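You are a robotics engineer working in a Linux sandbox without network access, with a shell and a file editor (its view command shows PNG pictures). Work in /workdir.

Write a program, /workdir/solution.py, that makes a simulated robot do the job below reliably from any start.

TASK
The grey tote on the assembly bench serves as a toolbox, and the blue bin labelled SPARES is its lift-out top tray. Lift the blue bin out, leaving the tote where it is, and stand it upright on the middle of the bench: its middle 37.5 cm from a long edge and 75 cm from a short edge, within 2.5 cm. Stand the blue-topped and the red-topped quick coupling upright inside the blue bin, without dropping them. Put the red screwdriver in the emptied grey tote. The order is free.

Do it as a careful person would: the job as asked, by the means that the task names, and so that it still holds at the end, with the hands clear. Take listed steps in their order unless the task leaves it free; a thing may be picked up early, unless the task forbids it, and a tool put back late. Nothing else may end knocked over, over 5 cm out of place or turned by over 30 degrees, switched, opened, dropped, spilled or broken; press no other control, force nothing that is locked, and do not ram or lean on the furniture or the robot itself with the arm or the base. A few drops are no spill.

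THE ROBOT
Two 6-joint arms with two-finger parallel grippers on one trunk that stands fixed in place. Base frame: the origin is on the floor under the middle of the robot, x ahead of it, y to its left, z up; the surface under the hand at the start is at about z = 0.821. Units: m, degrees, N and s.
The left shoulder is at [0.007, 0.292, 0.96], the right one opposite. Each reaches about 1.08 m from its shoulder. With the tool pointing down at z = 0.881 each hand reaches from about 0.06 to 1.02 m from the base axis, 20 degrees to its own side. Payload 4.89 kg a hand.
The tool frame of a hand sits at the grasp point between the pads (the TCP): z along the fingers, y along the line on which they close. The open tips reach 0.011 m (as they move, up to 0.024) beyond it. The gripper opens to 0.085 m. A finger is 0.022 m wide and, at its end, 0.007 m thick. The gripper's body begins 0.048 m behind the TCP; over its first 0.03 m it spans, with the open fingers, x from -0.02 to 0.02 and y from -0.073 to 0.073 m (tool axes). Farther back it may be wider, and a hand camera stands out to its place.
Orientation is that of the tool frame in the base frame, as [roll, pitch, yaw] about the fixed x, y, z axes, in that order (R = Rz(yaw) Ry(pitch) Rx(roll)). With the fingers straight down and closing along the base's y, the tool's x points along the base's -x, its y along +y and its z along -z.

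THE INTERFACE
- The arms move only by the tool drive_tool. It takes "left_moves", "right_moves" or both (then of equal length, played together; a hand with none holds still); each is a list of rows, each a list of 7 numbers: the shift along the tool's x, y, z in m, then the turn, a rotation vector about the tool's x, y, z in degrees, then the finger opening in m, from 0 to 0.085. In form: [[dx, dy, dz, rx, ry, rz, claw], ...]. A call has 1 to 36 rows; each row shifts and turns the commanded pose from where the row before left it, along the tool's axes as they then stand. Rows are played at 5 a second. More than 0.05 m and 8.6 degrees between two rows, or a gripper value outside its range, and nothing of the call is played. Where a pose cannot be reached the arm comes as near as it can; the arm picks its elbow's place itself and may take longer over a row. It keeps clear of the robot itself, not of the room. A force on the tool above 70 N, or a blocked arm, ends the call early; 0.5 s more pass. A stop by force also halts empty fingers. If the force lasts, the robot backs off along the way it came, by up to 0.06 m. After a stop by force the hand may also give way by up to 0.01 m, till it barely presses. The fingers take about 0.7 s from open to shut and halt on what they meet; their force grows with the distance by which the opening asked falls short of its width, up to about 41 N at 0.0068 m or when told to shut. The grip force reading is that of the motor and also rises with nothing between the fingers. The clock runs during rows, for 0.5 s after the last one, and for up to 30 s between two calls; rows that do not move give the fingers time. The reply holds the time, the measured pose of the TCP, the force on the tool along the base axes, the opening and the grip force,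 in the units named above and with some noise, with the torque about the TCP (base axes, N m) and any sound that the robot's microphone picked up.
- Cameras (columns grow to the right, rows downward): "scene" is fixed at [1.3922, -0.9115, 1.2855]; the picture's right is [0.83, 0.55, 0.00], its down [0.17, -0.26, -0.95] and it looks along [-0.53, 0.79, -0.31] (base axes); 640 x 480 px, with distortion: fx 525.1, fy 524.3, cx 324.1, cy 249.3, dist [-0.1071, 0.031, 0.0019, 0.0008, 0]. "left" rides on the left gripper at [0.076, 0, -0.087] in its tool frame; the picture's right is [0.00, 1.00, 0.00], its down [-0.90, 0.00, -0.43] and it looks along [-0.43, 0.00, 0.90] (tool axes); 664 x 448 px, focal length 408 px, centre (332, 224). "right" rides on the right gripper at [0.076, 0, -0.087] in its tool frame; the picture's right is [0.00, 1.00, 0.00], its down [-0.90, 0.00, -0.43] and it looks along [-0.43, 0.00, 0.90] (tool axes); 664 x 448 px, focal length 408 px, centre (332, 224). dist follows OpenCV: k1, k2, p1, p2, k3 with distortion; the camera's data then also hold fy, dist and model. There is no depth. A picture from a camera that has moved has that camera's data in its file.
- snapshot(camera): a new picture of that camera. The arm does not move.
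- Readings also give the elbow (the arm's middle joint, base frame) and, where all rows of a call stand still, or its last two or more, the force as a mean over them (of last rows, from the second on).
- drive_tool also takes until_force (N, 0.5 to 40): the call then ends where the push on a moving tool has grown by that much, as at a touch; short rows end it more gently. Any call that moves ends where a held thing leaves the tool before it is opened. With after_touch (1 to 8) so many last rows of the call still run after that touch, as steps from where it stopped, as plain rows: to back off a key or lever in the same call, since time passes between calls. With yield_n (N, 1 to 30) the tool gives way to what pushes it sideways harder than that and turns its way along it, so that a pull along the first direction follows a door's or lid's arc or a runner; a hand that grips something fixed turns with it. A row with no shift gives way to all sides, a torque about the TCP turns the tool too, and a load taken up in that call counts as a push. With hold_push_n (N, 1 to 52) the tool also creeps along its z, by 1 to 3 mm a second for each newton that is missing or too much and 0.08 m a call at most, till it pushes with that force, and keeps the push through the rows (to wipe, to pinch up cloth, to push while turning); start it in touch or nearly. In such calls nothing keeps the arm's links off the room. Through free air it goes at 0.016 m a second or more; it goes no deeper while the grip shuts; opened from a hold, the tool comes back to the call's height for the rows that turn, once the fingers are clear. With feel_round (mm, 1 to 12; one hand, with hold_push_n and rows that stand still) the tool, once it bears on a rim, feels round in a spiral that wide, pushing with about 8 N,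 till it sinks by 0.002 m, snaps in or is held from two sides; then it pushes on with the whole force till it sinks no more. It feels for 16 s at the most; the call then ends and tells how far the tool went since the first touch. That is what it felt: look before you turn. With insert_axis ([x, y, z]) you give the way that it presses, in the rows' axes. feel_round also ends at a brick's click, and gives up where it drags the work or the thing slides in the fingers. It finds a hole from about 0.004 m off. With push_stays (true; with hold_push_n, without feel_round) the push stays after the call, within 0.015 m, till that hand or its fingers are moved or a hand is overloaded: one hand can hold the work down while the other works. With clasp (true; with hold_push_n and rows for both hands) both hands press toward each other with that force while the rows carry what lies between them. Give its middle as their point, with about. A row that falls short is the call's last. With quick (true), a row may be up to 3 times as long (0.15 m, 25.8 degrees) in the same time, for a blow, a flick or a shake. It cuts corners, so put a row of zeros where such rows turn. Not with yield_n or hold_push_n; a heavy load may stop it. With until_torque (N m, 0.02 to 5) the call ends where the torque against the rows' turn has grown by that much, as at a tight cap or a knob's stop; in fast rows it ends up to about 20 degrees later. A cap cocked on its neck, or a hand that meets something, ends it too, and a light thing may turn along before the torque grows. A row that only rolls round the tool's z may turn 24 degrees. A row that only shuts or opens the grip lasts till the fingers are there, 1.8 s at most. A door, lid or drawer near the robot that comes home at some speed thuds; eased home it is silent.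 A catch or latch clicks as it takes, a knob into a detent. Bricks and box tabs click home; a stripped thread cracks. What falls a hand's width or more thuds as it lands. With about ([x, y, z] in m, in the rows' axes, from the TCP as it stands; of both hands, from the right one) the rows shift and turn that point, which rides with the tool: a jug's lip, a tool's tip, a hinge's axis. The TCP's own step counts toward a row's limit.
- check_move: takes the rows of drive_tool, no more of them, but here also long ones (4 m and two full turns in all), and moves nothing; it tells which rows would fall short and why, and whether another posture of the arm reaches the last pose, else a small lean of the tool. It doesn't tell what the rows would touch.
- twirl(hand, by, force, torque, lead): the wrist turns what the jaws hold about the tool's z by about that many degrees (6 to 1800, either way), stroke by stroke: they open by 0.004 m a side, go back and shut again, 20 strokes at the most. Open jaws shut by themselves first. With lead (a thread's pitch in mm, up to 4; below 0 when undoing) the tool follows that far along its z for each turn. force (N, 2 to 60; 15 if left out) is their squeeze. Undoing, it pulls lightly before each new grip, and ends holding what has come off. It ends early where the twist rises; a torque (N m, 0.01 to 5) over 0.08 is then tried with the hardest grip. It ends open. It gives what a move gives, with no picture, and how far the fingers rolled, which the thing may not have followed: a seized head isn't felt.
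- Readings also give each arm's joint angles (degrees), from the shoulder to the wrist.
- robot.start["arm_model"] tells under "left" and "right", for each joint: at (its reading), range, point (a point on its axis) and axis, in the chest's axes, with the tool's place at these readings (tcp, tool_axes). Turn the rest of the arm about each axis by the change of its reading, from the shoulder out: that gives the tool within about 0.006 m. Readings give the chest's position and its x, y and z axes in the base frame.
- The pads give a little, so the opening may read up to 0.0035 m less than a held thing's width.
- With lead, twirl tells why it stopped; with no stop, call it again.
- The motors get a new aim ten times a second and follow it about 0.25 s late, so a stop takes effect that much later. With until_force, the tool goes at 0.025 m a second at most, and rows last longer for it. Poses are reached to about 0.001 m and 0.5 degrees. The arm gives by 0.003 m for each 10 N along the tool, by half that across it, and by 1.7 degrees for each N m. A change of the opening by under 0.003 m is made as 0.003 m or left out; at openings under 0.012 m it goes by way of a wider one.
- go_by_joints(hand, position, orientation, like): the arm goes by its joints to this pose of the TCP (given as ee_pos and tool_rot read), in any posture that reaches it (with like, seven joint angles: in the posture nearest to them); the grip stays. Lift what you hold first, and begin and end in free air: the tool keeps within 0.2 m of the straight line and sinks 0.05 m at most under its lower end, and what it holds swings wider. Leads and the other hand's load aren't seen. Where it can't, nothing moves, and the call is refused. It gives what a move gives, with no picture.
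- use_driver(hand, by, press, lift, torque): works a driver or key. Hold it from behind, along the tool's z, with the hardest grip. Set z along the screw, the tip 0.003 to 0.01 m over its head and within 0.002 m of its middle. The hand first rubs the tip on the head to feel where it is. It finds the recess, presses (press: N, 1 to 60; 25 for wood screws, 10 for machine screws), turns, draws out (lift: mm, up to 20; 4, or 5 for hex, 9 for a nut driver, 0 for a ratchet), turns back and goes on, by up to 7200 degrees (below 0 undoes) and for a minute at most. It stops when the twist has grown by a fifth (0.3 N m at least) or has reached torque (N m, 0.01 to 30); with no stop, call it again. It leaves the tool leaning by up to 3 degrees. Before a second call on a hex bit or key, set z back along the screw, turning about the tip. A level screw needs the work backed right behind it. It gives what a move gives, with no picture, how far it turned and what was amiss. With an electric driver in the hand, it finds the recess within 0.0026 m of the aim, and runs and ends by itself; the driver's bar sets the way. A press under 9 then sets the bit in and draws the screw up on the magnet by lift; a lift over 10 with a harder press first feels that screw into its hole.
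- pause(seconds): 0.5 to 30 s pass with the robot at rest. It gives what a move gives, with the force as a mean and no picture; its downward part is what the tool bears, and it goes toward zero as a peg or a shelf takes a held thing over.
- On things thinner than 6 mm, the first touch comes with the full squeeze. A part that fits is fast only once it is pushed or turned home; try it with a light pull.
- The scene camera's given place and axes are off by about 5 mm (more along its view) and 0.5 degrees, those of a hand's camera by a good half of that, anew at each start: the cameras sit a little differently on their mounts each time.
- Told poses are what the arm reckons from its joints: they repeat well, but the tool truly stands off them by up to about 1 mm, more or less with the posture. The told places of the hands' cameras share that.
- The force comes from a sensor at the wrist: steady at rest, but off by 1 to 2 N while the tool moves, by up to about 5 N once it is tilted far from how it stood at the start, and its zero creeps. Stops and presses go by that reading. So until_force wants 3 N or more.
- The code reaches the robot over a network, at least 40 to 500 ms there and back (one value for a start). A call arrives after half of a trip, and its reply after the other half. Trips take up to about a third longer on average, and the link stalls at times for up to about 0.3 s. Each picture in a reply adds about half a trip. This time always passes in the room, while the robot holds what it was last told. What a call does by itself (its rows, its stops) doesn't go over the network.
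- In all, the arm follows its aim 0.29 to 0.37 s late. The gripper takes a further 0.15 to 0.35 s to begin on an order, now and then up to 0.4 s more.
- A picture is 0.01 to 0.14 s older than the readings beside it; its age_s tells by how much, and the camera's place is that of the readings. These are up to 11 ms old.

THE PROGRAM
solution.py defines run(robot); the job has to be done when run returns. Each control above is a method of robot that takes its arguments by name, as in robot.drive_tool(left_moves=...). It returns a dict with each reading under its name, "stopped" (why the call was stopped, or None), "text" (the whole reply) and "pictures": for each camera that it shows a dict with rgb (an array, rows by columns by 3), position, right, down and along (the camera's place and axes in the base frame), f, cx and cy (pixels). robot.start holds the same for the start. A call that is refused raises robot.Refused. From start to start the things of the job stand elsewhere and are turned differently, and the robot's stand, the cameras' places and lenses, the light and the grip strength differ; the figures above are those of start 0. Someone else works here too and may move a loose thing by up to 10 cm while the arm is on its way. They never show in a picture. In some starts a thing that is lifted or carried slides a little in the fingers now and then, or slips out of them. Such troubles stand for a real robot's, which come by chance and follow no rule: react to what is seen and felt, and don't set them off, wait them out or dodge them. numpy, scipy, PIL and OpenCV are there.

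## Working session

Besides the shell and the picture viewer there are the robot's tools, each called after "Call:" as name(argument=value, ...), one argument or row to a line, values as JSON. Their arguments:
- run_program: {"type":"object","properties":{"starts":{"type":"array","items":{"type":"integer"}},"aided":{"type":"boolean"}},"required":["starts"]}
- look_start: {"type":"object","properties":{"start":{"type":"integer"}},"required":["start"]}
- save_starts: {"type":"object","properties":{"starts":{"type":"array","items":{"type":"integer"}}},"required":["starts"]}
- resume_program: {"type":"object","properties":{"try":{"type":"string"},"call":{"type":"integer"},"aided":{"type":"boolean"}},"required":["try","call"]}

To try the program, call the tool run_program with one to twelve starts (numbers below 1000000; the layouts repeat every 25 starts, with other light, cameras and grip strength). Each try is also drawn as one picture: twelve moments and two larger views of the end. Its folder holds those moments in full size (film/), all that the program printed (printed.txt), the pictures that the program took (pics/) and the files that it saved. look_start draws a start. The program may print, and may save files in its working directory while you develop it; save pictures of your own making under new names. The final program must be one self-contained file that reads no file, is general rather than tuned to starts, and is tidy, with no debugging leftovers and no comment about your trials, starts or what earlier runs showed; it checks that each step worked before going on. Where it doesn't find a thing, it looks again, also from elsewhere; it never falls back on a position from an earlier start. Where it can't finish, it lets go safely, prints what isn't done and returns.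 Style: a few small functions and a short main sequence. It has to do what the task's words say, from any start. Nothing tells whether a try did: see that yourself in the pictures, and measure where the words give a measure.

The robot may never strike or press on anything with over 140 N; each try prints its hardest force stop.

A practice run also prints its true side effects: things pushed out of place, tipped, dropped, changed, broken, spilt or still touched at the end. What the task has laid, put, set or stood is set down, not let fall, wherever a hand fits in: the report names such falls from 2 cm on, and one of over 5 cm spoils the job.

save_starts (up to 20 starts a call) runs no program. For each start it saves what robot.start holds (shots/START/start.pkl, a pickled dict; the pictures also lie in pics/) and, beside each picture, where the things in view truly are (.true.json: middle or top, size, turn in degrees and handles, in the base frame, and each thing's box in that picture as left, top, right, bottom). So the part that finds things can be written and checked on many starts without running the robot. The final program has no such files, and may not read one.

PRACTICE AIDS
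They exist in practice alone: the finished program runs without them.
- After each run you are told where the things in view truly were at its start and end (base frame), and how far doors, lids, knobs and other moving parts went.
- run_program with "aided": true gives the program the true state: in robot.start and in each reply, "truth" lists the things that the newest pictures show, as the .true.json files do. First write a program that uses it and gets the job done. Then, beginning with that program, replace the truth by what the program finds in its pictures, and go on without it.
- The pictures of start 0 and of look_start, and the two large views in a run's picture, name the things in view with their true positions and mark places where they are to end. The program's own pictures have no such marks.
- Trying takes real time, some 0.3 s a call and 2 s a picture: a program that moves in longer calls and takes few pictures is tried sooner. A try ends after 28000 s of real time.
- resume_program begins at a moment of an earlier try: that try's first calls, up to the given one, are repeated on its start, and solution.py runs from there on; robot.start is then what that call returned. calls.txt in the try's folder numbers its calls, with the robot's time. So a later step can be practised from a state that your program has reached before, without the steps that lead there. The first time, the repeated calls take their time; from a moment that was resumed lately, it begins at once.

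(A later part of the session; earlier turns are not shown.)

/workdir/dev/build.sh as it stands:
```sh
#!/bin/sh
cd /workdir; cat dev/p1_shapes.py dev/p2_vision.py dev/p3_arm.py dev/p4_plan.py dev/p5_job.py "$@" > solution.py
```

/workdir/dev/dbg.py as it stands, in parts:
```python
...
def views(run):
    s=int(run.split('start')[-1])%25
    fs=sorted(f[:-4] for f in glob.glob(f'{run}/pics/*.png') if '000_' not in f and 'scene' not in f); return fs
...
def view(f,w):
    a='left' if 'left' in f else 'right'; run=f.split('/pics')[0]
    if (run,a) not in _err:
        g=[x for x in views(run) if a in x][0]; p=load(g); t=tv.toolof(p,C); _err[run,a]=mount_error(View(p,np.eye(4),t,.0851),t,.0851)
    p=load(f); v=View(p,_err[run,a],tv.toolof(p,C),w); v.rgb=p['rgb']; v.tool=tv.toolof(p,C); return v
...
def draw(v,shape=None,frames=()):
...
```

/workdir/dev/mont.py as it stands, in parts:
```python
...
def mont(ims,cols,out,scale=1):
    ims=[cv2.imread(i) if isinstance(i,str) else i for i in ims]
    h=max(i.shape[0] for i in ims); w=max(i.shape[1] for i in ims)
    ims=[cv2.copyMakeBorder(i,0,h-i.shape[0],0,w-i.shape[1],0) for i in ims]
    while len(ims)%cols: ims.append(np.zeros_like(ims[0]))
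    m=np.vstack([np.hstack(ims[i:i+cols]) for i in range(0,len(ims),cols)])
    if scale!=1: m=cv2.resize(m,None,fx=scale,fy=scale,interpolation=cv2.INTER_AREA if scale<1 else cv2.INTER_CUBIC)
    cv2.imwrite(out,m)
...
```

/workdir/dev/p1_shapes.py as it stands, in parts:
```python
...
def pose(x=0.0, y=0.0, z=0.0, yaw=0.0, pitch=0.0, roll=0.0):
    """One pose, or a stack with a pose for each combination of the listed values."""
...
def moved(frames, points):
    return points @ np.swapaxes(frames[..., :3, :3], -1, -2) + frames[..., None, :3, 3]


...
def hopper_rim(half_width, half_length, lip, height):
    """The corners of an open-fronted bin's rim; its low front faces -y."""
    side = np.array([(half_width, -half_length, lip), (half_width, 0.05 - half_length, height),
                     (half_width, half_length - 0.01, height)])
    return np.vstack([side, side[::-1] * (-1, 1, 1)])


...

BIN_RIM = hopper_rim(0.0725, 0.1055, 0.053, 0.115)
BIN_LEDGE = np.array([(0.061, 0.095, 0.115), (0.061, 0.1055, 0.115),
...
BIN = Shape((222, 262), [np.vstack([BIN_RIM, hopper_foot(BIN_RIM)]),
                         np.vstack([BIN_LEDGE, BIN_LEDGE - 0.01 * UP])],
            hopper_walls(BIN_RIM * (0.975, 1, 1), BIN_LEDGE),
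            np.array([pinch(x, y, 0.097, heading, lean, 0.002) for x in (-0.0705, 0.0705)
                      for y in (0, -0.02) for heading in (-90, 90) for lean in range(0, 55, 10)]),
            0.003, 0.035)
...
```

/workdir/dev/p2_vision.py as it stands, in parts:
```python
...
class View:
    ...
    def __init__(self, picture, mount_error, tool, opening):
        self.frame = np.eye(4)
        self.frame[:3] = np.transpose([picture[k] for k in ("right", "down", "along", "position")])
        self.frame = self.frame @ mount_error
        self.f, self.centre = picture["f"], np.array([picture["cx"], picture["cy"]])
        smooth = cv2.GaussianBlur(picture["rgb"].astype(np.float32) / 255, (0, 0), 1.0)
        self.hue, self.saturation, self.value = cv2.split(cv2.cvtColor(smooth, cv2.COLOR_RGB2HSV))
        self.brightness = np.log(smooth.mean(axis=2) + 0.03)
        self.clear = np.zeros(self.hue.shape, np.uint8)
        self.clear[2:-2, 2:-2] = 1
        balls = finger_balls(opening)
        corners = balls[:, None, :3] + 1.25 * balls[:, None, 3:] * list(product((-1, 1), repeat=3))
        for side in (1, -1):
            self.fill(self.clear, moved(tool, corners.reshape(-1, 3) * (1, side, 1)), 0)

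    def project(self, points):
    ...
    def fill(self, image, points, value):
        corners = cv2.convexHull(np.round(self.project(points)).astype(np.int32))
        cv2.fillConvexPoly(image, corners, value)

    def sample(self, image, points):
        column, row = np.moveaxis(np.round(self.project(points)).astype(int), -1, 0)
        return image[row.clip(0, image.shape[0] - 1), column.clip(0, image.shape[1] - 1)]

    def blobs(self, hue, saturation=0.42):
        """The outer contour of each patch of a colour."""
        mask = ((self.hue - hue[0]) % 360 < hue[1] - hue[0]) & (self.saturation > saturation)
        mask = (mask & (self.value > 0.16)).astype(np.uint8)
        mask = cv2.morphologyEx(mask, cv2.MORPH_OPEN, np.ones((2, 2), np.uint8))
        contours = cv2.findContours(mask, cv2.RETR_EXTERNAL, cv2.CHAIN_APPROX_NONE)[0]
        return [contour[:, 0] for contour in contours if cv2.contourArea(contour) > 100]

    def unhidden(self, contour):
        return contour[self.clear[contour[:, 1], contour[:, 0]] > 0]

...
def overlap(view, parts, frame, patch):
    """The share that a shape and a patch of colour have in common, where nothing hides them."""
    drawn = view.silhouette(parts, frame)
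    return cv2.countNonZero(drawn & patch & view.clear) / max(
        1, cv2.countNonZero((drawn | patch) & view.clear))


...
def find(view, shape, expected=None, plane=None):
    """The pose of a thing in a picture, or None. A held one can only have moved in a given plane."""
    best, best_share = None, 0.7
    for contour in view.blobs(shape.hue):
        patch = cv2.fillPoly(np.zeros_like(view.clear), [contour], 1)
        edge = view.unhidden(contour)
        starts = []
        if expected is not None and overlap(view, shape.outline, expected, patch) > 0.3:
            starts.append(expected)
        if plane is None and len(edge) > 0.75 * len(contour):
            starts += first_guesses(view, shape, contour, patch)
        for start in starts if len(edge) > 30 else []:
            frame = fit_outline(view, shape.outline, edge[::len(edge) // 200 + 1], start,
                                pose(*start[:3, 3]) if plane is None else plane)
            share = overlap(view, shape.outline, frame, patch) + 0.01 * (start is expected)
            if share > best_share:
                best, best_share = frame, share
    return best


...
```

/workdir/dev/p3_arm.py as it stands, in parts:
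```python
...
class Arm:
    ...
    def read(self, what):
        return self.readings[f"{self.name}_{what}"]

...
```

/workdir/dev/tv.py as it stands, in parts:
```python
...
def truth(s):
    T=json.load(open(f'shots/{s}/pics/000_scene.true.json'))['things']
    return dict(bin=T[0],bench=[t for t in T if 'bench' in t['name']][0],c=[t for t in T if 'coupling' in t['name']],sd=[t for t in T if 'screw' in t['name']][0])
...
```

```bash
cd /workdir && cat dev/p5_job.py dev/p9_log.py dev/dbg.py dev/t8.py dev/t9.py dev/tv.py dev/mont.py dev/pic.py
```

```text
# What the robot knows

def extent(name, frame):
    points = moved(frame, SHAPES[name].solid)
    return np.r_[points.min(axis=0), points.max(axis=0)]


class Cell:
    """The two arms, and what their cameras have shown of the bench."""

    def __init__(self, robot):
        self.arms = self.left, self.right = Arm(robot, "left"), Arm(robot, "right")
        self.bench = None
        self.poses = {}
        self.held = None

    def use(self, arm):
        """Give one arm the bench to itself."""
        self.park(self.right if arm is self.left else self.left)
        return arm

    def park(self, arm):
        if np.linalg.norm((arm.pose - arm.parking)[:3, 3]) > 0.01:
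            arm.go(arm.parking)

    def inside(self, name, container):
        if name not in self.poses or container not in self.poses:
            return False
        frame = np.linalg.inv(self.poses[container]) @ self.poses[name]
        points = moved(frame, SHAPES[name].solid)[:, :2]
        return bool((np.abs(points) < SHAPES[container].solid[:, :2].max(axis=0) + 0.004).all())

    def take_in(self, view, focus=None):
        """Update the poses from a picture; gives the names of the things that it shows."""
        seen = set()
        for name in (name for name in LOOSE if name != self.held):
            shape = SHAPES[name]
            frame = find(view, shape, self.poses.get(name))
            if frame is None:
                continue
            in_view = view.sample(view.clear, moved(frame, np.vstack(shape.outline))).mean()
            on_bench = (np.abs(between(self.bench, frame)[:2]) < BENCH_HALF).all()
            if on_bench and in_view > (0 if name == focus else 0.8):
                self.poses[name] = frame
                if name == "bin":
                    self.poses.setdefault("tote", frame @ pose(y=-0.004))
                raised = self.inside(name, "tote") or name != "bin" and self.inside(name, "bin")
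                frame[2, 3] += BENCH_Z + FLOOR * raised - extent(name, frame)[2]
                seen.add(name)
        return seen

    def confirm(self, arm, name, tolerance):
        """Check that a thing is where it was; gives the small shift that the closer look shows."""
        before = self.poses[name]
        if name not in self.take_in(arm.look(), name):
            raise Trouble(f"the {name} is not where it was")
        if np.abs(extent(name, self.poses[name]) - extent(name, before)).max() > tolerance:
            raise Trouble(f"the {name} has moved")
        return (self.poses[name] - before)[:3, 3]

    def survey(self):
        """Find the bench and every loose thing, from as many places as it takes."""
        views, seen = [], set()
        for x, y, lean in LOOKOUTS:
            arm = self.left if y > 0 else self.right
            arm.opening = OPEN
            self.use(arm).go(tool_pose(x, y, 1.3, 180, lean))
            views.append(arm.look())
            if self.bench is None:
                self.bench = find_bench(views)
                fresh = views
            else:
                fresh = views[-1:]
            if self.bench is not None:
                seen = seen.union(*map(self.take_in, fresh))
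                if seen >= set(LOOSE):
                    return
        raise Trouble("can't find the " + (", ".join(set(LOOSE) - seen) if seen else "bench"))


# Picking and placing

def pick(cell, name, arms, targets):
    """Take a thing with a grip that also suits one of the targets; gives the plan."""
    shape = SHAPES[name]
    for tolerance in (0.03, None):
        plan = choose(arms, name, cell.poses, targets())
        if plan is None:
            raise Trouble(f"no way to move the {name}")
        arm, arms = cell.use(plan.arm), [plan.arm]
        arm.opening = OPEN if tolerance else shape.opening
        arm.go(arm.above(plan.hand, RISE))
        if tolerance:
            cell.confirm(arm, name, tolerance)
    arm.go(arm.above(plan.hand, 0.05))
    hand = shifted(plan.hand, cell.confirm(arm, name, 0.01))
    arm.go(arm.above(hand, 0.02), hand, until_force=8)
    cell.confirm(arm, name, 0.007)
    arm.set_fingers(0)
    if abs(arm.read("width") - shape.width) > 0.007:
        raise Trouble(f"the fingers missed the {name}")
    cell.held = name
    return plan


def grip_now(cell, arm, grip):
    """Look at the thing in the hand, which may have slid between the pads; gives the true grip."""
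    view = arm.look()
    cell.take_in(view, "bin")
    frame = find(view, SHAPES[cell.held], arm.pose @ np.linalg.inv(grip), arm.pose @ pose(roll=90))
    if frame is None:
        raise Trouble(f"the {cell.held} is not in the hand")
    return np.linalg.inv(frame) @ arm.pose


def put(cell, plan, targets):
    """Carry the held thing to the best target, lower it till it bears, let go and look."""
    arm, name = plan.arm, cell.held
    shape = SHAPES[name]
    arm.go(arm.above(arm.pose, 0.02), arm.above(arm.pose, 0.05), arm.above(arm.pose, RISE), stride=0.02)
    grip_now(cell, arm, plan.grip)
    arm.go(arm.above(plan.target @ plan.grip, RISE), stride=0.03)
    grip = grip_now(cell, arm, plan.grip)
    grip = plan.grip
    places = targets()
    scores = rate_places(arm, shape, grip, places, obstacles(cell.poses, name))
    scores -= 1e-5 * np.abs(arm.roll(places @ grip) - arm.roll(arm.pose))
    if scores.max() == -np.inf:
        raise Trouble(f"no room for the {name}")
    target = places[scores.argmax()]
    hand = target @ grip
    arm.go(arm.above(hand, RISE))
    arm.go(arm.above(hand, 0.05), arm.above(hand, 0.02), arm.above(hand, 0.012), until_force=8)
    grip_now(cell, arm, grip)
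    if not arm.lower(0.025) or abs(arm.pose[2, 3] - hand[2, 3]) > 0.008:
        raise Trouble(f"the {name} did not come to rest")
    cell.poses[name], cell.held = target, None
    arm.set_fingers(shape.width + RELEASE)
    arm.go(arm.above(arm.pose, 0.02), arm.above(arm.pose, 0.05), stride=0.01)
    arm.go(arm.above(hand, RISE))
    arm.set_fingers(OPEN)
    cell.confirm(arm, name, 0.03)


def move(cell, name, arms, targets):
    put(cell, pick(cell, name, arms, targets), targets)


# The job

def loading_place(cell):
    """The middle of the bench, or a place short of it if the left arm can't reach in well there."""
    away = (cell.bench[:3, 3] - cell.left.base) * (1, 1, 0)
    excess = np.linalg.norm(away) - 0.955
    return shifted(cell.bench, -unit(away) * excess) if excess > 0.02 else cell.bench


def lift_bin_out(cell):
    move(cell, "bin", [cell.right], lambda: loading_place(cell) @ pose(yaw=[0, -15]))


def stow_screwdriver(cell):
    def in_tote():
        return cell.poses["tote"] @ pose(0, [-0.01, 0.01], FLOOR, [0, 180, 15, 195, -15, 165])
    move(cell, "screwdriver", [cell.right], in_tote)


def load_coupling(cell, name):
    def in_bin():
        first = not any(cell.inside(other, "bin") for other in COUPLINGS if other != name)
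        return cell.poses["bin"] @ pose(np.arange(-0.04, 0.041, 0.01),
                                        np.arange(0.005 if first else -0.065, 0.07, 0.01),
                                        FLOOR, range(0, 360, 10))
    move(cell, name, [cell.left], in_bin)


def run(robot):
    cell = Cell(robot)
    cell.survey()
    lift_bin_out(cell)
    stow_screwdriver(cell)
    for name in COUPLINGS:
        load_coupling(cell, name)
    cell.park(cell.left)


# ---- development logging
import time as _time
np.set_printoptions(precision=1, suppress=True, linewidth=200)
def _fmt(f):
    e = Rotation.from_matrix(f[:3, :3]).as_euler("xyz", degrees=True)
    return f"{f[:3,3]*1000} rpy{e}"
_state = {"n": 0, "cell": None}
_play = Arm.play
def play(self, rows, **o):
    r = _play(self, rows, **o)
    _state["n"] += 1
    snd = [l for l in self.readings["text"].splitlines() if any(w in l.lower() for w in ("sound", "thud", "click", "heard", "short", "note"))]
    print(f"  t{self.readings['t']:.1f} {self.name[0]} rows{len(rows)} {_fmt(self.pose)} w{self.read('width')*1000:.1f} F{np.array(self.read('force'))} {o or ''} {r or ''} {snd or ''}")
    return r
Arm.play = play
_take = Cell.take_in
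def take_in(self, view, focus=None):
    t = _time.process_time(); seen = _take(self, view, focus)
    print(f"  LOOK({focus}) {_time.process_time()-t:.1f}s", "; ".join(f"{n} {self.poses[n][:3,3]*1000} {yaw_of(self.poses[n][:,0]):.0f}" + (" LYING" if self.poses[n][2,2] < .9 else "") for n in sorted(seen)))
    return seen
Cell.take_in = take_in
_choose = choose
def choose(arms, name, poses, targets):
    t = _time.process_time(); p = _choose(arms, name, poses, targets)
    print(f"CHOOSE {name} {_time.process_time()-t:.1f}s", p and f"{p.arm.name} score {p.score*1000:.1f} hand {_fmt(p.hand)} roll {p.arm.roll(p.hand):.0f} -> {_fmt(p.target)} roll {p.arm.roll(p.target@p.grip):.0f}")
    return p
_grip_now = grip_now
def grip_now(cell, arm, grip):
    g = _grip_now(cell, arm, grip)
    d = between(np.eye(4), grip @ np.eye(4)); e = between(np.eye(4), np.linalg.inv(g) @ grip)
    print(f"  INHAND {cell.held} shift {e[:3]*1000} turn {e[3:]}")
    return g
_fb = find_bench
def find_bench(views):
    b = _fb(views); print("BENCH", b if b is None else _fmt(b)); return b
import sys; sys.path.insert(0,'dev')
import tv,glob,pickle,re
from pic import load
from mont import mont
exec(open('solution.py').read())
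def views(run):
    s=int(run.split('start')[-1])%25
    fs=sorted(f[:-4] for f in glob.glob(f'{run}/pics/*.png') if '000_' not in f and 'scene' not in f); return fs
_err={}
def view(f,w):
    a='left' if 'left' in f else 'right'; run=f.split('/pics')[0]
    if (run,a) not in _err:
        g=[x for x in views(run) if a in x][0]; p=load(g); t=tv.toolof(p,C); _err[run,a]=mount_error(View(p,np.eye(4),t,.0851),t,.0851)
    p=load(f); v=View(p,_err[run,a],tv.toolof(p,C),w); v.rgb=p['rgb']; v.tool=tv.toolof(p,C); return v
C=np.mean([tv.cam_in_tool(s,a) for s in range(15) for a in('left','right')],axis=0)
def draw(v,shape=None,frames=()):
    im=(255*(v.rgb[:,:,::-1]/255.)**.7).astype(np.uint8).copy()
    cv2.drawContours(im,cv2.findContours(v.clear.copy(),cv2.RETR_LIST,cv2.CHAIN_APPROX_NONE)[0],-1,(255,0,255),1)
    if shape is not None:
        for c in v.blobs(shape.hue):
            e=v.unhidden(c); im[e[:,1],e[:,0]]=(0,255,0)
        for f,col in zip(frames,((0,255,255),(0,0,0),(255,255,255))):
            if f is not None: cv2.drawContours(im,cv2.findContours(v.silhouette(shape.outline,f),cv2.RETR_LIST,cv2.CHAIN_APPROX_NONE)[0],-1,col,1)
    return im
import sys; sys.path.insert(0,'dev')
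import tv,glob,pickle
from pic import load
exec(open('solution.py').read())
class R: pass
for s in (1,5,12,14):
    r=R(); r.start=pickle.load(open(f'shots/{s}/start.pkl','rb')); c=Cell(r); T=tv.truth(s)
    print('START',s,T['bin']['centre'],[x['centre'] for x in T['c']],T['sd']['centre'],T['sd']['yaw'])
    fs=sorted(f[:-4] for f in glob.glob(f'runs/004_start{s}/pics/*.png') if '000_' not in f); V=[]
    for f,a in zip(fs,['left','right','right','left']):
        p=load(f); t=tv.toolof(p,tv.cam_in_tool(s,a)); V.append(View(p,mount_error(View(p,np.eye(4),t,.0851),t,.0851),t,.0851))
    c.bench=find_bench(V[:2])
    for v in V: c.take_in(v)
    print('tote',_fmt(find_tote(V[2],c.poses['tote'])))
    choose([c.right],'bin',c.poses,loading_place(c)@pose(yaw=[0,-15]))
from dbg import *
fs=views('runs/007_start0'); ims=[]
for f,w in zip(fs[-3:],(.0851,.0352,.0352)):
    v=view(f,w); e=pose(.874,-.3675,.825); ims.append(draw(v,BIN,[e,find(v,BIN,e)]))
mont(ims,3,'pics/a.png',.8)
import sys,glob,json,time; sys.path.insert(0,'dev')
exec(open('dev/p1_shapes.py').read()+open('dev/p2_vision.py').read())
from pic import load
from mont import mont
CAM=np.eye(4); CAM[:3]=np.transpose([[0,1,0],[-.9025,0,-.4306],[-.4306,0,.9025],[.076,0,-.087]])
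import pickle
def cam_in_tool(s,arm):
    d=pickle.load(open(f'shots/{s}/start.pkl','rb')); p=d['pictures'][arm]
    F=np.eye(4); F[:3]=np.transpose([p[k] for k in("right","down","along","position")])
    r=d[arm+'_tool_rot']; return np.linalg.inv(pose(*d[arm+'_ee_pos'],r[2],r[1],r[0]))@F
def toolof(p,C=CAM):
    F=np.eye(4); F[:3]=np.transpose([p[k] for k in("right","down","along","position")]); return F@np.linalg.inv(C)
def truth(s):
    T=json.load(open(f'shots/{s}/pics/000_scene.true.json'))['things']
    return dict(bin=T[0],bench=[t for t in T if 'bench' in t['name']][0],c=[t for t in T if 'coupling' in t['name']],sd=[t for t in T if 'screw' in t['name']][0])
if __name__=='__main__':
  np.set_printoptions(precision=1,suppress=True,linewidth=160)
  print(np.mean([cam_in_tool(s,a) for s in range(15) for a in('left','right')],axis=0)[:3,3]*1000)
  E=[]
  for s in (1,3,4,5,8,11,12,14):
    fs=sorted(f[:-4] for f in glob.glob(f'runs/004_start{s}/pics/*.png') if '000_' not in f); T=truth(s)
    ps=[load(f) for f in fs]; arms=['left','right','right','left']; err=[]
    for p,a in zip(ps,arms):
        t=toolof(p,cam_in_tool(s,a)); err.append(mount_error(View(p,np.eye(4),t,.0851),t,.0851))
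    E+=[e[:3,3] for e in err]
    V=[View(p,err[0 if a=='left' else 1],toolof(p,cam_in_tool(s,a)),.0851) for p,a in zip(ps,arms)]
    b=find_bench(V[:2])
    out=f"{s:2d} L{err[0][:3,3]*1000}{err[3][:3,3]*1000} R{err[1][:3,3]*1000}{err[2][:3,3]*1000} bench {(b[:2,3]-T['bench']['top'][:2])*1000} {yaw_of(b[:,0]):.2f}"
    v=V[2]; e=v.unhidden(max(v.blobs(BIN.hue),key=len)); f,r=fit_outline(v,BIN.outline,e,pose(*T['bin']['centre'][:2],.825)@pose(.01,.01,0,5))
    out+=f" bin {(f[:2,3]-T['bin']['centre'][:2])*1000} {yaw_of(f[:,0]):.1f} r{r:.1f}"
    v=V[3]; e=v.unhidden(max(v.blobs((200,226)),key=len)); f,r=fit_outline(v,COUPLING.outline,e,pose(*T['c'][0]['centre'][:2],.822))
    out+=f" cpl {(f[:2,3]-T['c'][0]['centre'][:2])*1000} r{r:.1f}"
    print(out)
  print(np.mean(E,0)*1000)
import sys,cv2,numpy as np
def mont(ims,cols,out,scale=1):
    ims=[cv2.imread(i) if isinstance(i,str) else i for i in ims]
    h=max(i.shape[0] for i in ims); w=max(i.shape[1] for i in ims)
    ims=[cv2.copyMakeBorder(i,0,h-i.shape[0],0,w-i.shape[1],0) for i in ims]
    while len(ims)%cols: ims.append(np.zeros_like(ims[0]))
    m=np.vstack([np.hstack(ims[i:i+cols]) for i in range(0,len(ims),cols)])
    if scale!=1: m=cv2.resize(m,None,fx=scale,fy=scale,interpolation=cv2.INTER_AREA if scale<1 else cv2.INTER_CUBIC)
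    cv2.imwrite(out,m)
if __name__=='__main__':
    mont(sys.argv[4:],int(sys.argv[1]),sys.argv[3],float(sys.argv[2]))
import json,cv2,numpy as np
def load(path):
    d=json.load(open(path+'.json')); d={k:(np.array(v) if isinstance(v,list) else v) for k,v in d.items()}
    d['rgb']=cv2.imread(path+'.png')[:,:,::-1].copy(); return d
def proj(p,X):
    X=np.atleast_2d(X)-p['position']; c=X@np.array([p['right'],p['down'],p['along']]).T
    K=np.array([[p['f'],0,p['cx']],[0,p.get('fy',p['f']),p['cy']],[0,0,1]])
    return cv2.projectPoints(c,np.zeros(3),np.zeros(3),K,np.array(p.get('dist',np.zeros(5)),float))[0][:,0]
def back(p,uv,z):
    uv=np.atleast_2d(uv).astype(float)
    r=p['along']+np.outer((uv[:,0]-p['cx'])/p['f'],p['right'])+np.outer((uv[:,1]-p['cy'])/p['f'],p['down'])
    return p['position']+r*((z-p['position'][2])/r[:,2])[:,None]
```

```bash
cd /workdir && python3 - <<'E'
import re
s=open('dev/p1_shapes.py').read()
s=s.replace("BIN_RIM = hopper_rim(0.0725,","BIN_RIM = hopper_rim(0.074,").replace("BIN_RIM * (0.975, 1, 1)","BIN_RIM * (0.955, 1, 1)")
open('dev/p1_shapes.py','w').write(s)
s=open('dev/p9_log.py').read()
s=s.replace("def _fmt(f):","""_logf = open("log.txt", "w") if "--offline" not in __import__("sys").argv else __import__("sys").stdout
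def _log(*a):
    print(*a, file=_logf); _logf.flush()
def _fmt(f):""").replace("    print(f","    _log(f").replace('print("BENCH"','_log("BENCH"')
open('dev/p9_log.py','w').write(s)
E
dev/build.sh dev/p9_log.py && python3 dev/t8.py --offline
```

```text
START 1 [0.884, -0.291, 0.882] [[0.786, 0.371, 0.853], [0.802, 0.055, 0.853]] [0.736, 0.072, 0.836] -96.0
BENCH [974.7   3.7 822. ] rpy[ 0.   0.  -0.2]
  LOOK(None) 0.3s blue coupling [787.8 373.8 822. ] 1; red coupling [802.   59.1 822. ] -0; screwdriver [735.4  76.5 822. ] -95
  LOOK(None) 0.3s bin [ 887.2 -292.6  825. ] -0; red coupling [802.6  55.3 822. ] 1
  LOOK(None) 0.0s 
  LOOK(None) 0.1s blue coupling [785.2 369.1 822. ] 2
tote [ 884.2 -294.6  822. ] rpy[ 0.  0. -0.]
CHOOSE bin 0.2s right score 33.9 hand [ 816.7 -313.   923.9] rpy[180.  -20.   89.8] roll -81 -> [929.1  24.4 822. ] rpy[  0.    0.  -15.2] roll -123
START 5 [0.875, -0.22, 0.882] [[0.663, 0.262, 0.853], [0.786, 0.144, 0.853]] [0.708, -0.01, 0.836] -19.0
BENCH [924.5  99.4 822. ] rpy[0.  0.  0.2]
  LOOK(None) 0.2s blue coupling [660.1 259.6 822. ] 0; red coupling [782.2 141.3 822. ] 1; screwdriver [703.7 -12.8 822. ] -20
  LOOK(None) 0.1s screwdriver [708.3  -7.  822. ] -19
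  LOOK(None) 0.1s screwdriver [710.7 -13.7 822. ] -18
  LOOK(None) 0.1s blue coupling [664.7 262.  822. ] -0Traceback (most recent call last):
  File "/workdir/dev/t8.py", line 14, in <module>
    print('tote',_fmt(find_tote(V[2],c.poses['tote'])))
                                     ~~~~~~~^^^^^^^^
KeyError: 'tote'
```

View /workdir/start0/pics/000_scene.png

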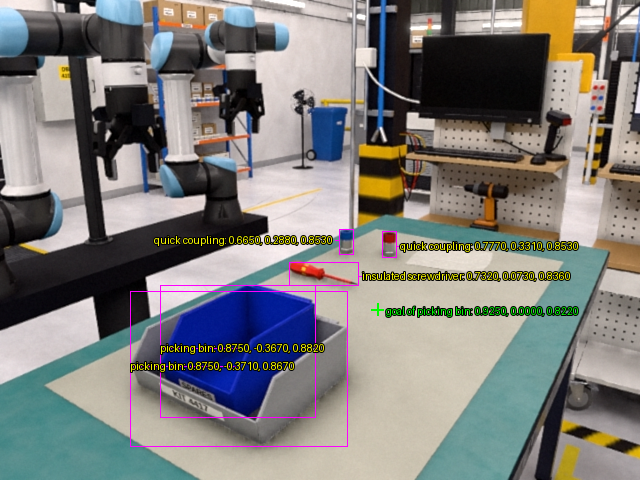

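```bash
cd /workdir && cat > dev/t11.py <<'E'
from dbg import *
ims=[]
for s in (1,3,4,5,8,11,12,14):
    fs=views(f'runs/004_start{s}'); T=tv.truth(s)
    for f in fs[1:3]:
        v=view(f,.0851); e=pose(*T['bin']['centre'][:2],.825); g=find(v,BIN)
        cs=[c for c in v.blobs(BIN.hue)]
        c=max(cs,key=len); patch=cv2.fillPoly(np.zeros_like(v.clear),[c],1)
        print(s,None if g is None else (g[:2,3]-e[:2,3])*1000, len(v.unhidden(c))/len(c), overlap(v,BIN.outline,e,patch), None if g is None else v.sample(v.clear, moved(g, np.vstack(BIN.outline))).mean())
        if s in(1,5,12): ims.append(draw(v,BIN,[e,g]))
mont(ims,2,'pics/a.png',.9)
E
cd /workdir && python3 dev/t11.py --offline
```

```text
1 [ 2.7 -1.4] 0.9257731958762887 0.9698086229652442 0.9
1 None 0.7084048027444254 0.9680277349768875 None
3 [ 7.1 -0.5] 1.0 0.9500243915659385 1.0
3 None 0.7104580812445981 0.9654243824595232 None
4 None 0.7239915074309978 0.9677939891077793 None
4 None 0.7191011235955056 0.9864000910998683 None
5 None 0.6808510638297872 0.9609792385203219 None
5 None 0.7091703056768559 0.9567972254181049 None
8 None 0.6911764705882353 0.944270425476377 None
8 None 0.6871838111298483 0.959621375509226 None
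11 None 0.7070707070707071 0.9663541458873596 None
11 None 0.7015985790408525 0.9859942495281439 None
12 [5.2 0.1] 1.0 0.9644351464435147 1.0
12 None 0.6880658436213992 0.964477357449725 None
14 [ 2.1 -1.3] 1.0 0.9532173525147764 1.0
14 None 0.7317939609236235 0.9760285119125114 None
```

View /workdir/pics/a.png

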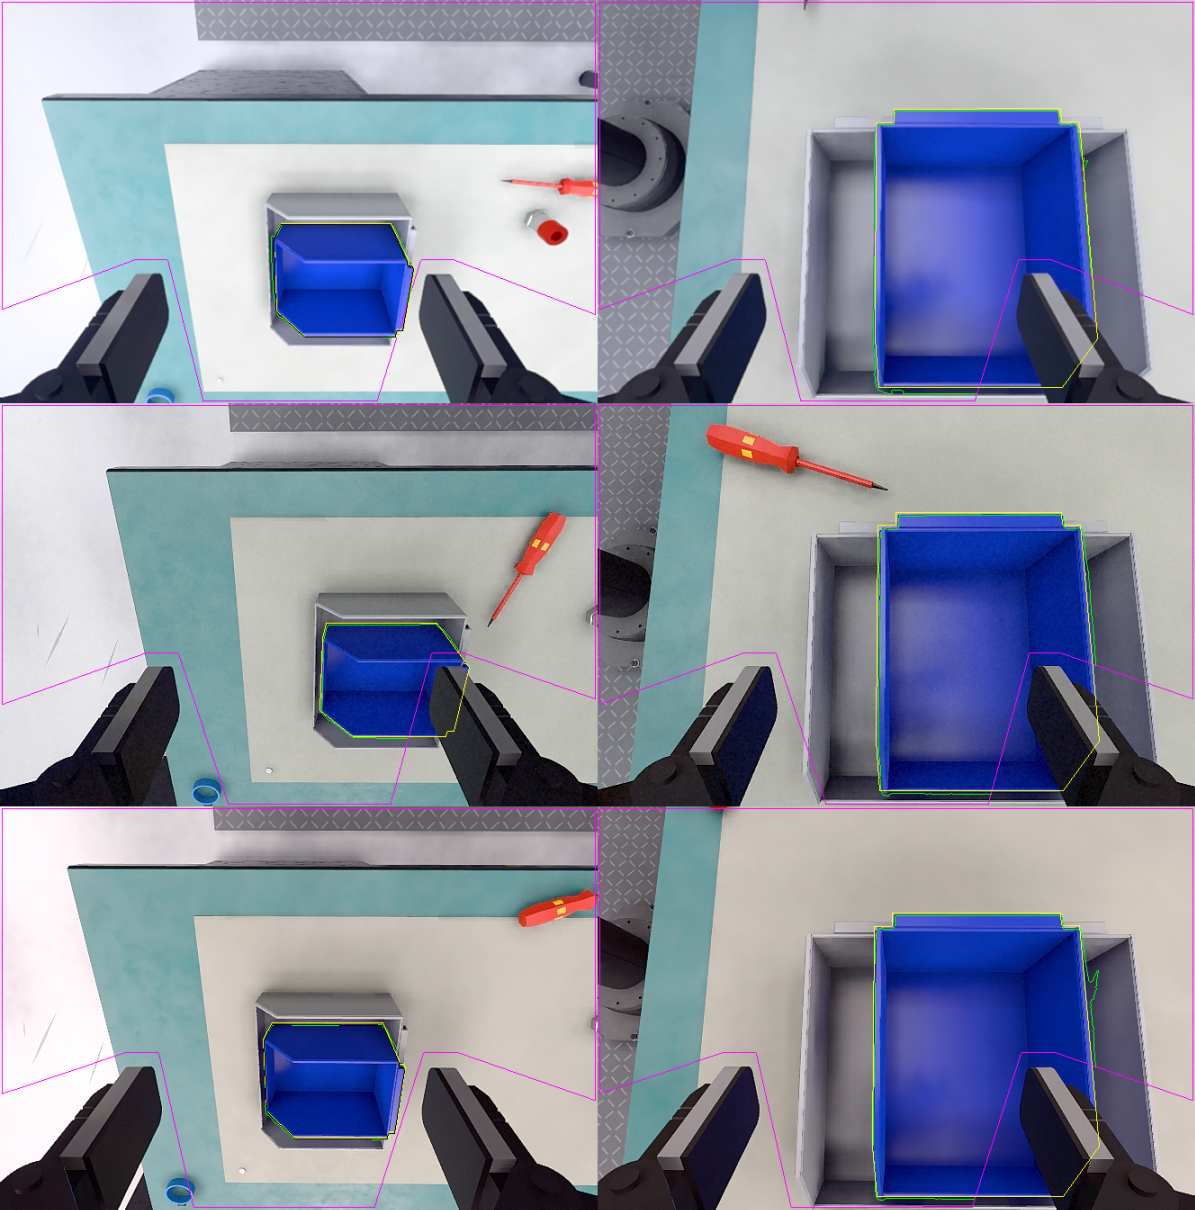

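```bash
cd /workdir && python3 - <<'E'
s=open('dev/p2_vision.py').read()
s=s.replace("""        for side in (1, -1):
            self.fill(self.clear, moved(tool, corners.reshape(-1, 3) * (1, side, 1)), 0)
""","""        for side, part in product((1, -1), np.reshape(corners, (2, -1, 3))):
            self.fill(self.clear, moved(tool, part * (1, side, 1)), 0)
""")
s=s.replace("len(edge) > 0.75 * len(contour)","len(edge) > 0.6 * len(contour)")
open('dev/p2_vision.py','w').write(s)
s=open('dev/p5_job.py').read()
s=s.replace("(0 if name == focus else 0.8)","(0 if name == focus else 0.7)")
open('dev/p5_job.py','w').write(s)
E
dev/build.sh dev/p9_log.py && python3 dev/t11.py --offline && python3 dev/t9.py --offline && cp pics/a.png pics/b.png && python3 dev/t11.py --offline >/dev/null && python3 dev/mont.py 1 0.8 pics/c.png pics/b.png && python3 dev/t8.py --offline
```

```text
1 [ 2.7 -1.1] 1.0 0.967569338283468 1.0
1 [-0.4 -1.3] 0.7795883361921098 0.9620522688200874 0.8
3 [ 7.1 -0.5] 1.0 0.9500243915659385 1.0
3 [ 1.  -1.8] 0.7778738115816768 0.9636377927998743 0.8
4 [ 3.  -0.5] 0.8046709129511678 0.9652630263651131 0.75
4 [ 0.1 -0.8] 0.7865168539325843 0.9836293436293436 0.8
5 [5.6 2.1] 0.7292069632495164 0.9592936440953062 0.45
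5 [ 2.  -2.4] 0.7764192139737991 0.954615481355719 0.85
8 [ 6.5 -0.3] 0.7316176470588235 0.9421305061214187 0.7
8 [ 1.6 28.3] 0.7723440134907251 0.950857071425223 0.7
11 [3.5 3.3] 0.7656565656565657 0.9667400188619931 0.5
11 [ 0.6 -0.8] 0.7753108348134992 0.9856803875687967 0.8
12 [5.2 0.1] 1.0 0.9644351464435147 1.0
12 [ 1.2 -1.9] 0.7637860082304527 0.9626715092816788 0.8
14 [ 2.1 -1.3] 1.0 0.9532173525147764 1.0
14 [-0.2 -1.6] 0.7895204262877442 0.9760490217425114 0.8
START 1 [0.884, -0.291, 0.882] [[0.786, 0.371, 0.853], [0.802, 0.055, 0.853]] [0.736, 0.072, 0.836] -96.0
BENCH [974.7   3.7 822. ] rpy[ 0.   0.  -0.2]
  LOOK(None) 0.3s blue coupling [787.8 373.8 822. ] 1; red coupling [802.   59.1 822. ] -0; screwdriver [735.4  76.5 822. ] -95
  LOOK(None) 0.4s bin [ 887.2 -292.3  825. ] -0; red coupling [802.6  55.3 822. ] 1
  LOOK(None) 0.1s bin [ 883.2 -294.2  825. ] -0
  LOOK(None) 0.1s blue coupling [785.2 369.1 822. ] 2
tote [ 883.7 -294.8  822. ] rpy[ 0.   0.  -0.1]
CHOOSE bin 0.2s right score 33.0 hand [ 812.6 -314.2  924. ] rpy[180.  -10.   89.7] roll -85 -> [929.1  24.4 822. ] rpy[  0.    0.  -15.2] roll -124
START 5 [0.875, -0.22, 0.882] [[0.663, 0.262, 0.853], [0.786, 0.144, 0.853]] [0.708, -0.01, 0.836] -19.0
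BENCH [924.5  99.  822. ] rpy[0.  0.  0.2]
  LOOK(None) 0.2s blue coupling [660.1 259.6 822. ] 0; red coupling [782.2 141.3 822. ] 1; screwdriver [703.7 -12.8 822. ] -20
  LOOK(None) 0.2s screwdriver [708.3  -7.  822. ] -19
  LOOK(None) 0.1s bin [ 877.4 -222.4  825. ] -0; screwdriver [710.7 -13.7 822. ] -18
  LOOK(None) 0.2s blue coupling [664.7 262.  822. ] -0
tote [ 877.9 -224.4  822. ] rpy[0.  0.  0.3]
CHOOSE bin 0.2s right score 32.1 hand [ 806.8 -242.8  923.9] rpy[180.  -20.   89.7] roll -87 -> [924.5  99.  822. ] rpy[  0.    0.  -14.8] roll -127
START 12 [0.875, -0.31, 0.882] [[0.93, 0.242, 0.853], [0.796, 0.158, 0.853]] [0.591, 0.064, 0.834] 108.0
BENCH [926.6  53.4 822. ] rpy[ 0.   0.  -0.1]
  LOOK(None) 0.3s blue coupling [930.7 243.1 822. ] 1; red coupling [796.  159.8 822. ] 0; screwdriver [590.7  66.8 822. ] 107
  LOOK(None) 0.2s bin [ 880.  -309.3  825. ] -0; screwdriver [592.7  66.  822. ] 108
  LOOK(None) 0.1s bin [ 876.8 -311.9  825. ] -0
  LOOK(None) 0.1s blue coupling [931.1 243.3 822. ] -1
tote [ 877.4 -312.8  822. ] rpy[0. 0. 0.]
CHOOSE bin 0.2s right score 32.4 hand [ 806.1 -332.2  923.9] rpy[180.  -20.   89.7] roll -80 -> [926.6  53.4 822. ] rpy[  0.    0.  -15.1] roll -125
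START 14 [0.903, -0.291, 0.882] [[0.802, 0.083, 0.853], [1.077, 0.135, 0.853]] [0.722, -0.08, 0.836] -31.0
BENCH [925.2   1.  822. ] rpy[ 0.   0.  -0.1]
  LOOK(None) 0.1s blue coupling [804.6  81.9 822. ] 2
  LOOK(None) 0.2s bin [ 905.  -292.1  825. ] 0; blue coupling [799.8  81.3 822. ] 2; screwdriver [719.8 -80.8 822. ] -30
  LOOK(None) 0.2s bin [ 903.1 -292.9  825. ] 0; screwdriver [721.6 -82.5 822. ] -30
  LOOK(None) 0.2s blue coupling [803.8  82.4 822. ] 2
tote [ 903.1 -294.6  822. ] rpy[0.  0.  0.4]
CHOOSE bin 0.2s right score 33.8 hand [ 832.6 -313.4  924. ] rpy[180.  -10.   90.2] roll -85 -> [925.2   1.  822. ] rpy[  0.    0.  -15.1] roll -123
```

View /workdir/pics/b.png

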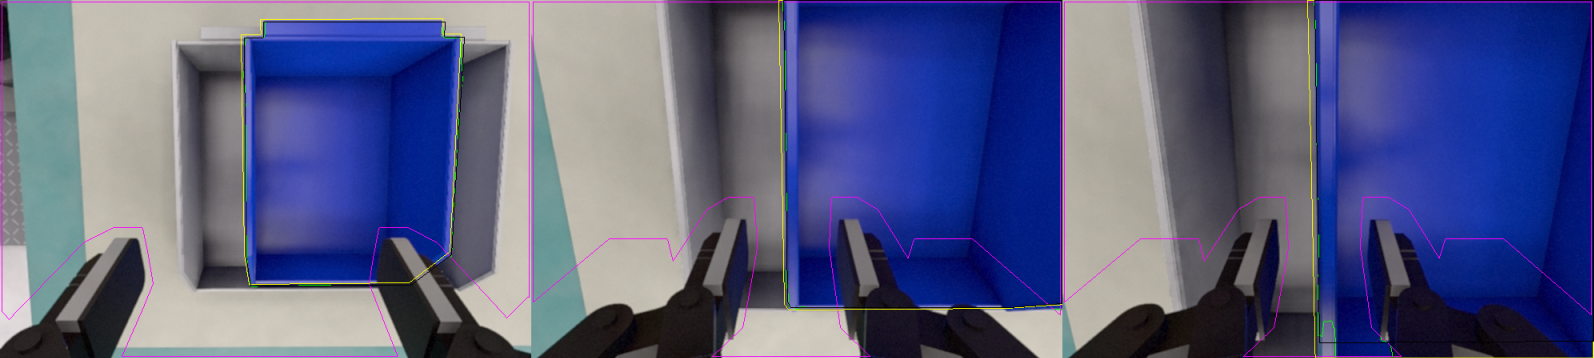

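```bash
cd /workdir && cat > dev/t12.py <<'E'
from dbg import *
ims=[]
for s in (8,):
    fs=views(f'runs/004_start{s}'); T=tv.truth(s)
    for f in fs[1:3]:
        v=view(f,.0851); e=pose(*T['bin']['centre'][:2],.825); g=find(v,BIN)
        c=max(v.blobs(BIN.hue),key=len); patch=cv2.fillPoly(np.zeros_like(v.clear),[c],1)
        print(_fmt(g),overlap(v,BIN.outline,g,patch))
        ims.append(draw(v,BIN,[e,g]))
        ims.append(cv2.applyColorMap((v.saturation*255).astype(np.uint8),cv2.COLORMAP_TURBO))
mont(ims,2,'pics/a.png',1)
E
python3 dev/t12.py --offline
```

```text
Traceback (most recent call last):
  File "/workdir/dev/t12.py", line 8, in <module>
    print(_fmt(g),overlap(v,BIN.outline,g,patch))
          ^^^^
NameError: name '_fmt' is not defined
```

View /workdir/pics/a.png

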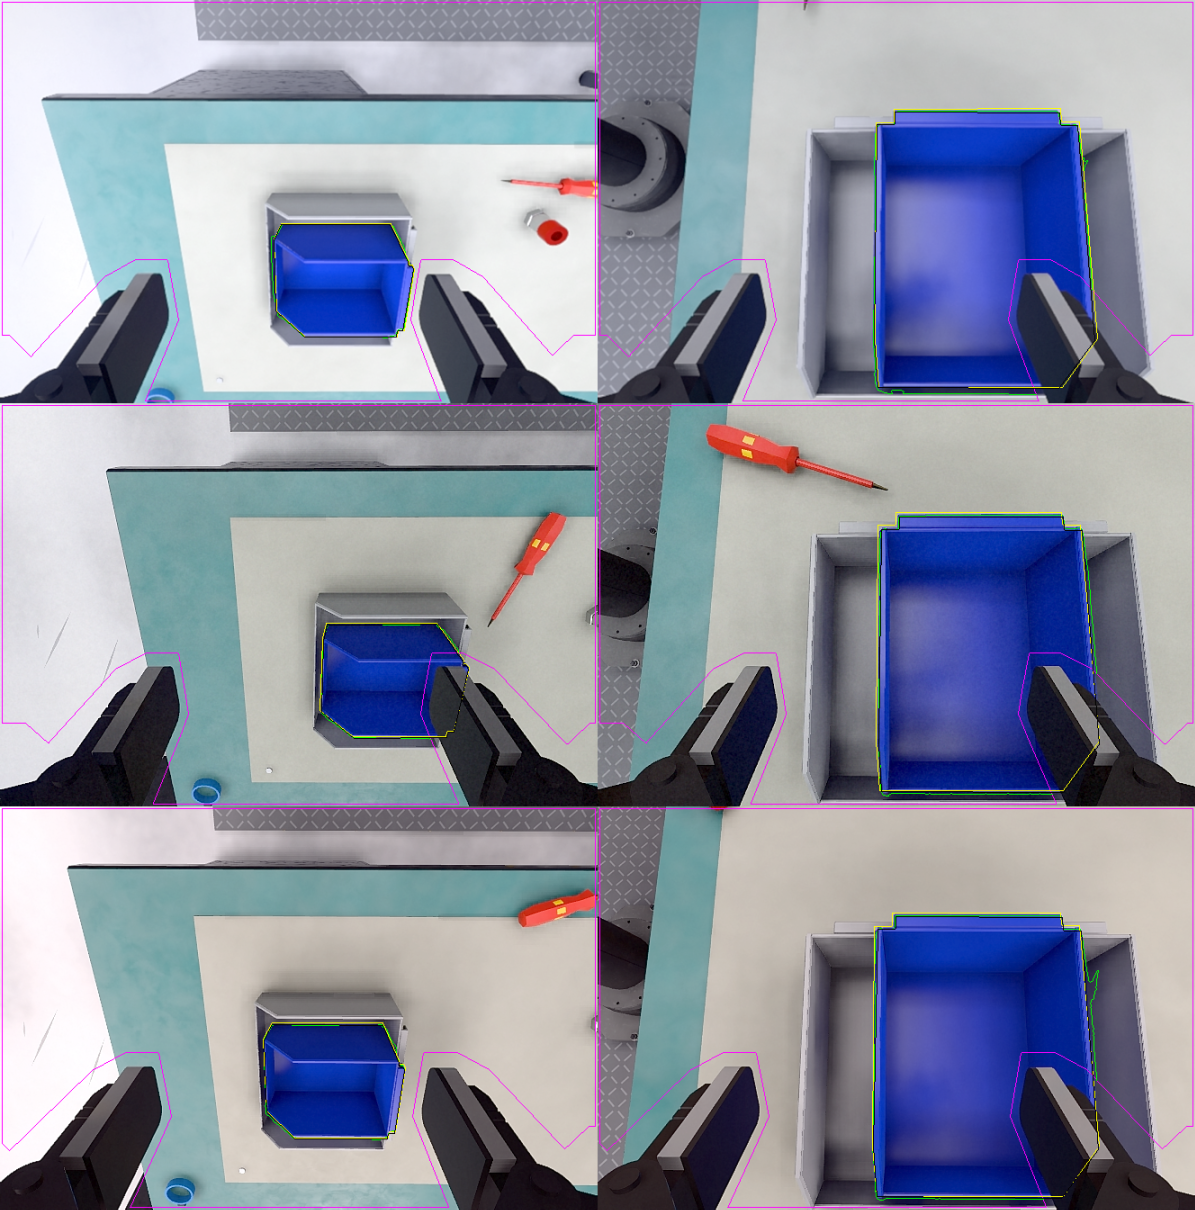

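```bash
cd /workdir && echo 'fmt=_fmt if "_fmt" in globals() else None' >> dev/dbg.py && sed -i 's/_fmt/fmt/' dev/t12.py && python3 dev/t12.py --offline
```

```text
[ 832.5 -191.3  822. ] rpy[0.  0.  0.6] 0.9757174392935982
[ 827.6 -162.7  822. ] rpy[  0.    0.  179.7] 0.8802489313552929
```

View /workdir/pics/a.png

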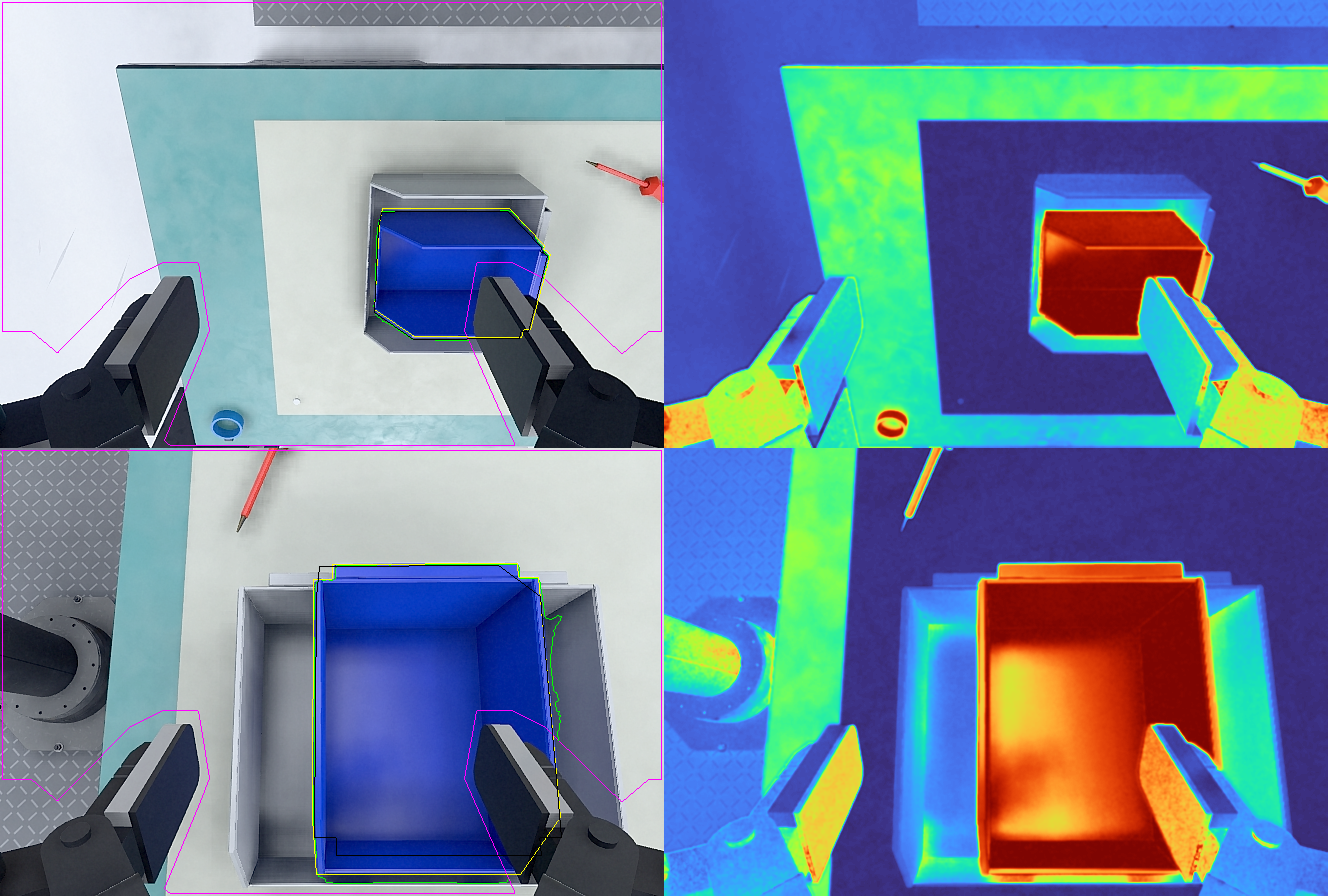

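```bash
cd /workdir && cat > dev/t13.py <<'E'
from dbg import *
ims=[]
for s in (1,3,4,5,8,11,12,14):
    fs=views(f'runs/004_start{s}'); T=tv.truth(s)
    v=view(fs[2],.0851)
    ims.append(cv2.applyColorMap((np.floor(v.saturation*10)*25.5).astype(np.uint8),cv2.COLORMAP_TURBO)[80:,180:620])
bar=cv2.applyColorMap(np.tile((np.floor(np.linspace(0,.999,440)*10)*25.5).astype(np.uint8),(368,1)),cv2.COLORMAP_TURBO)
mont(ims+[bar],3,'pics/a.png',.9)
E
python3 dev/t13.py --offline
```

```text
(no output)
```

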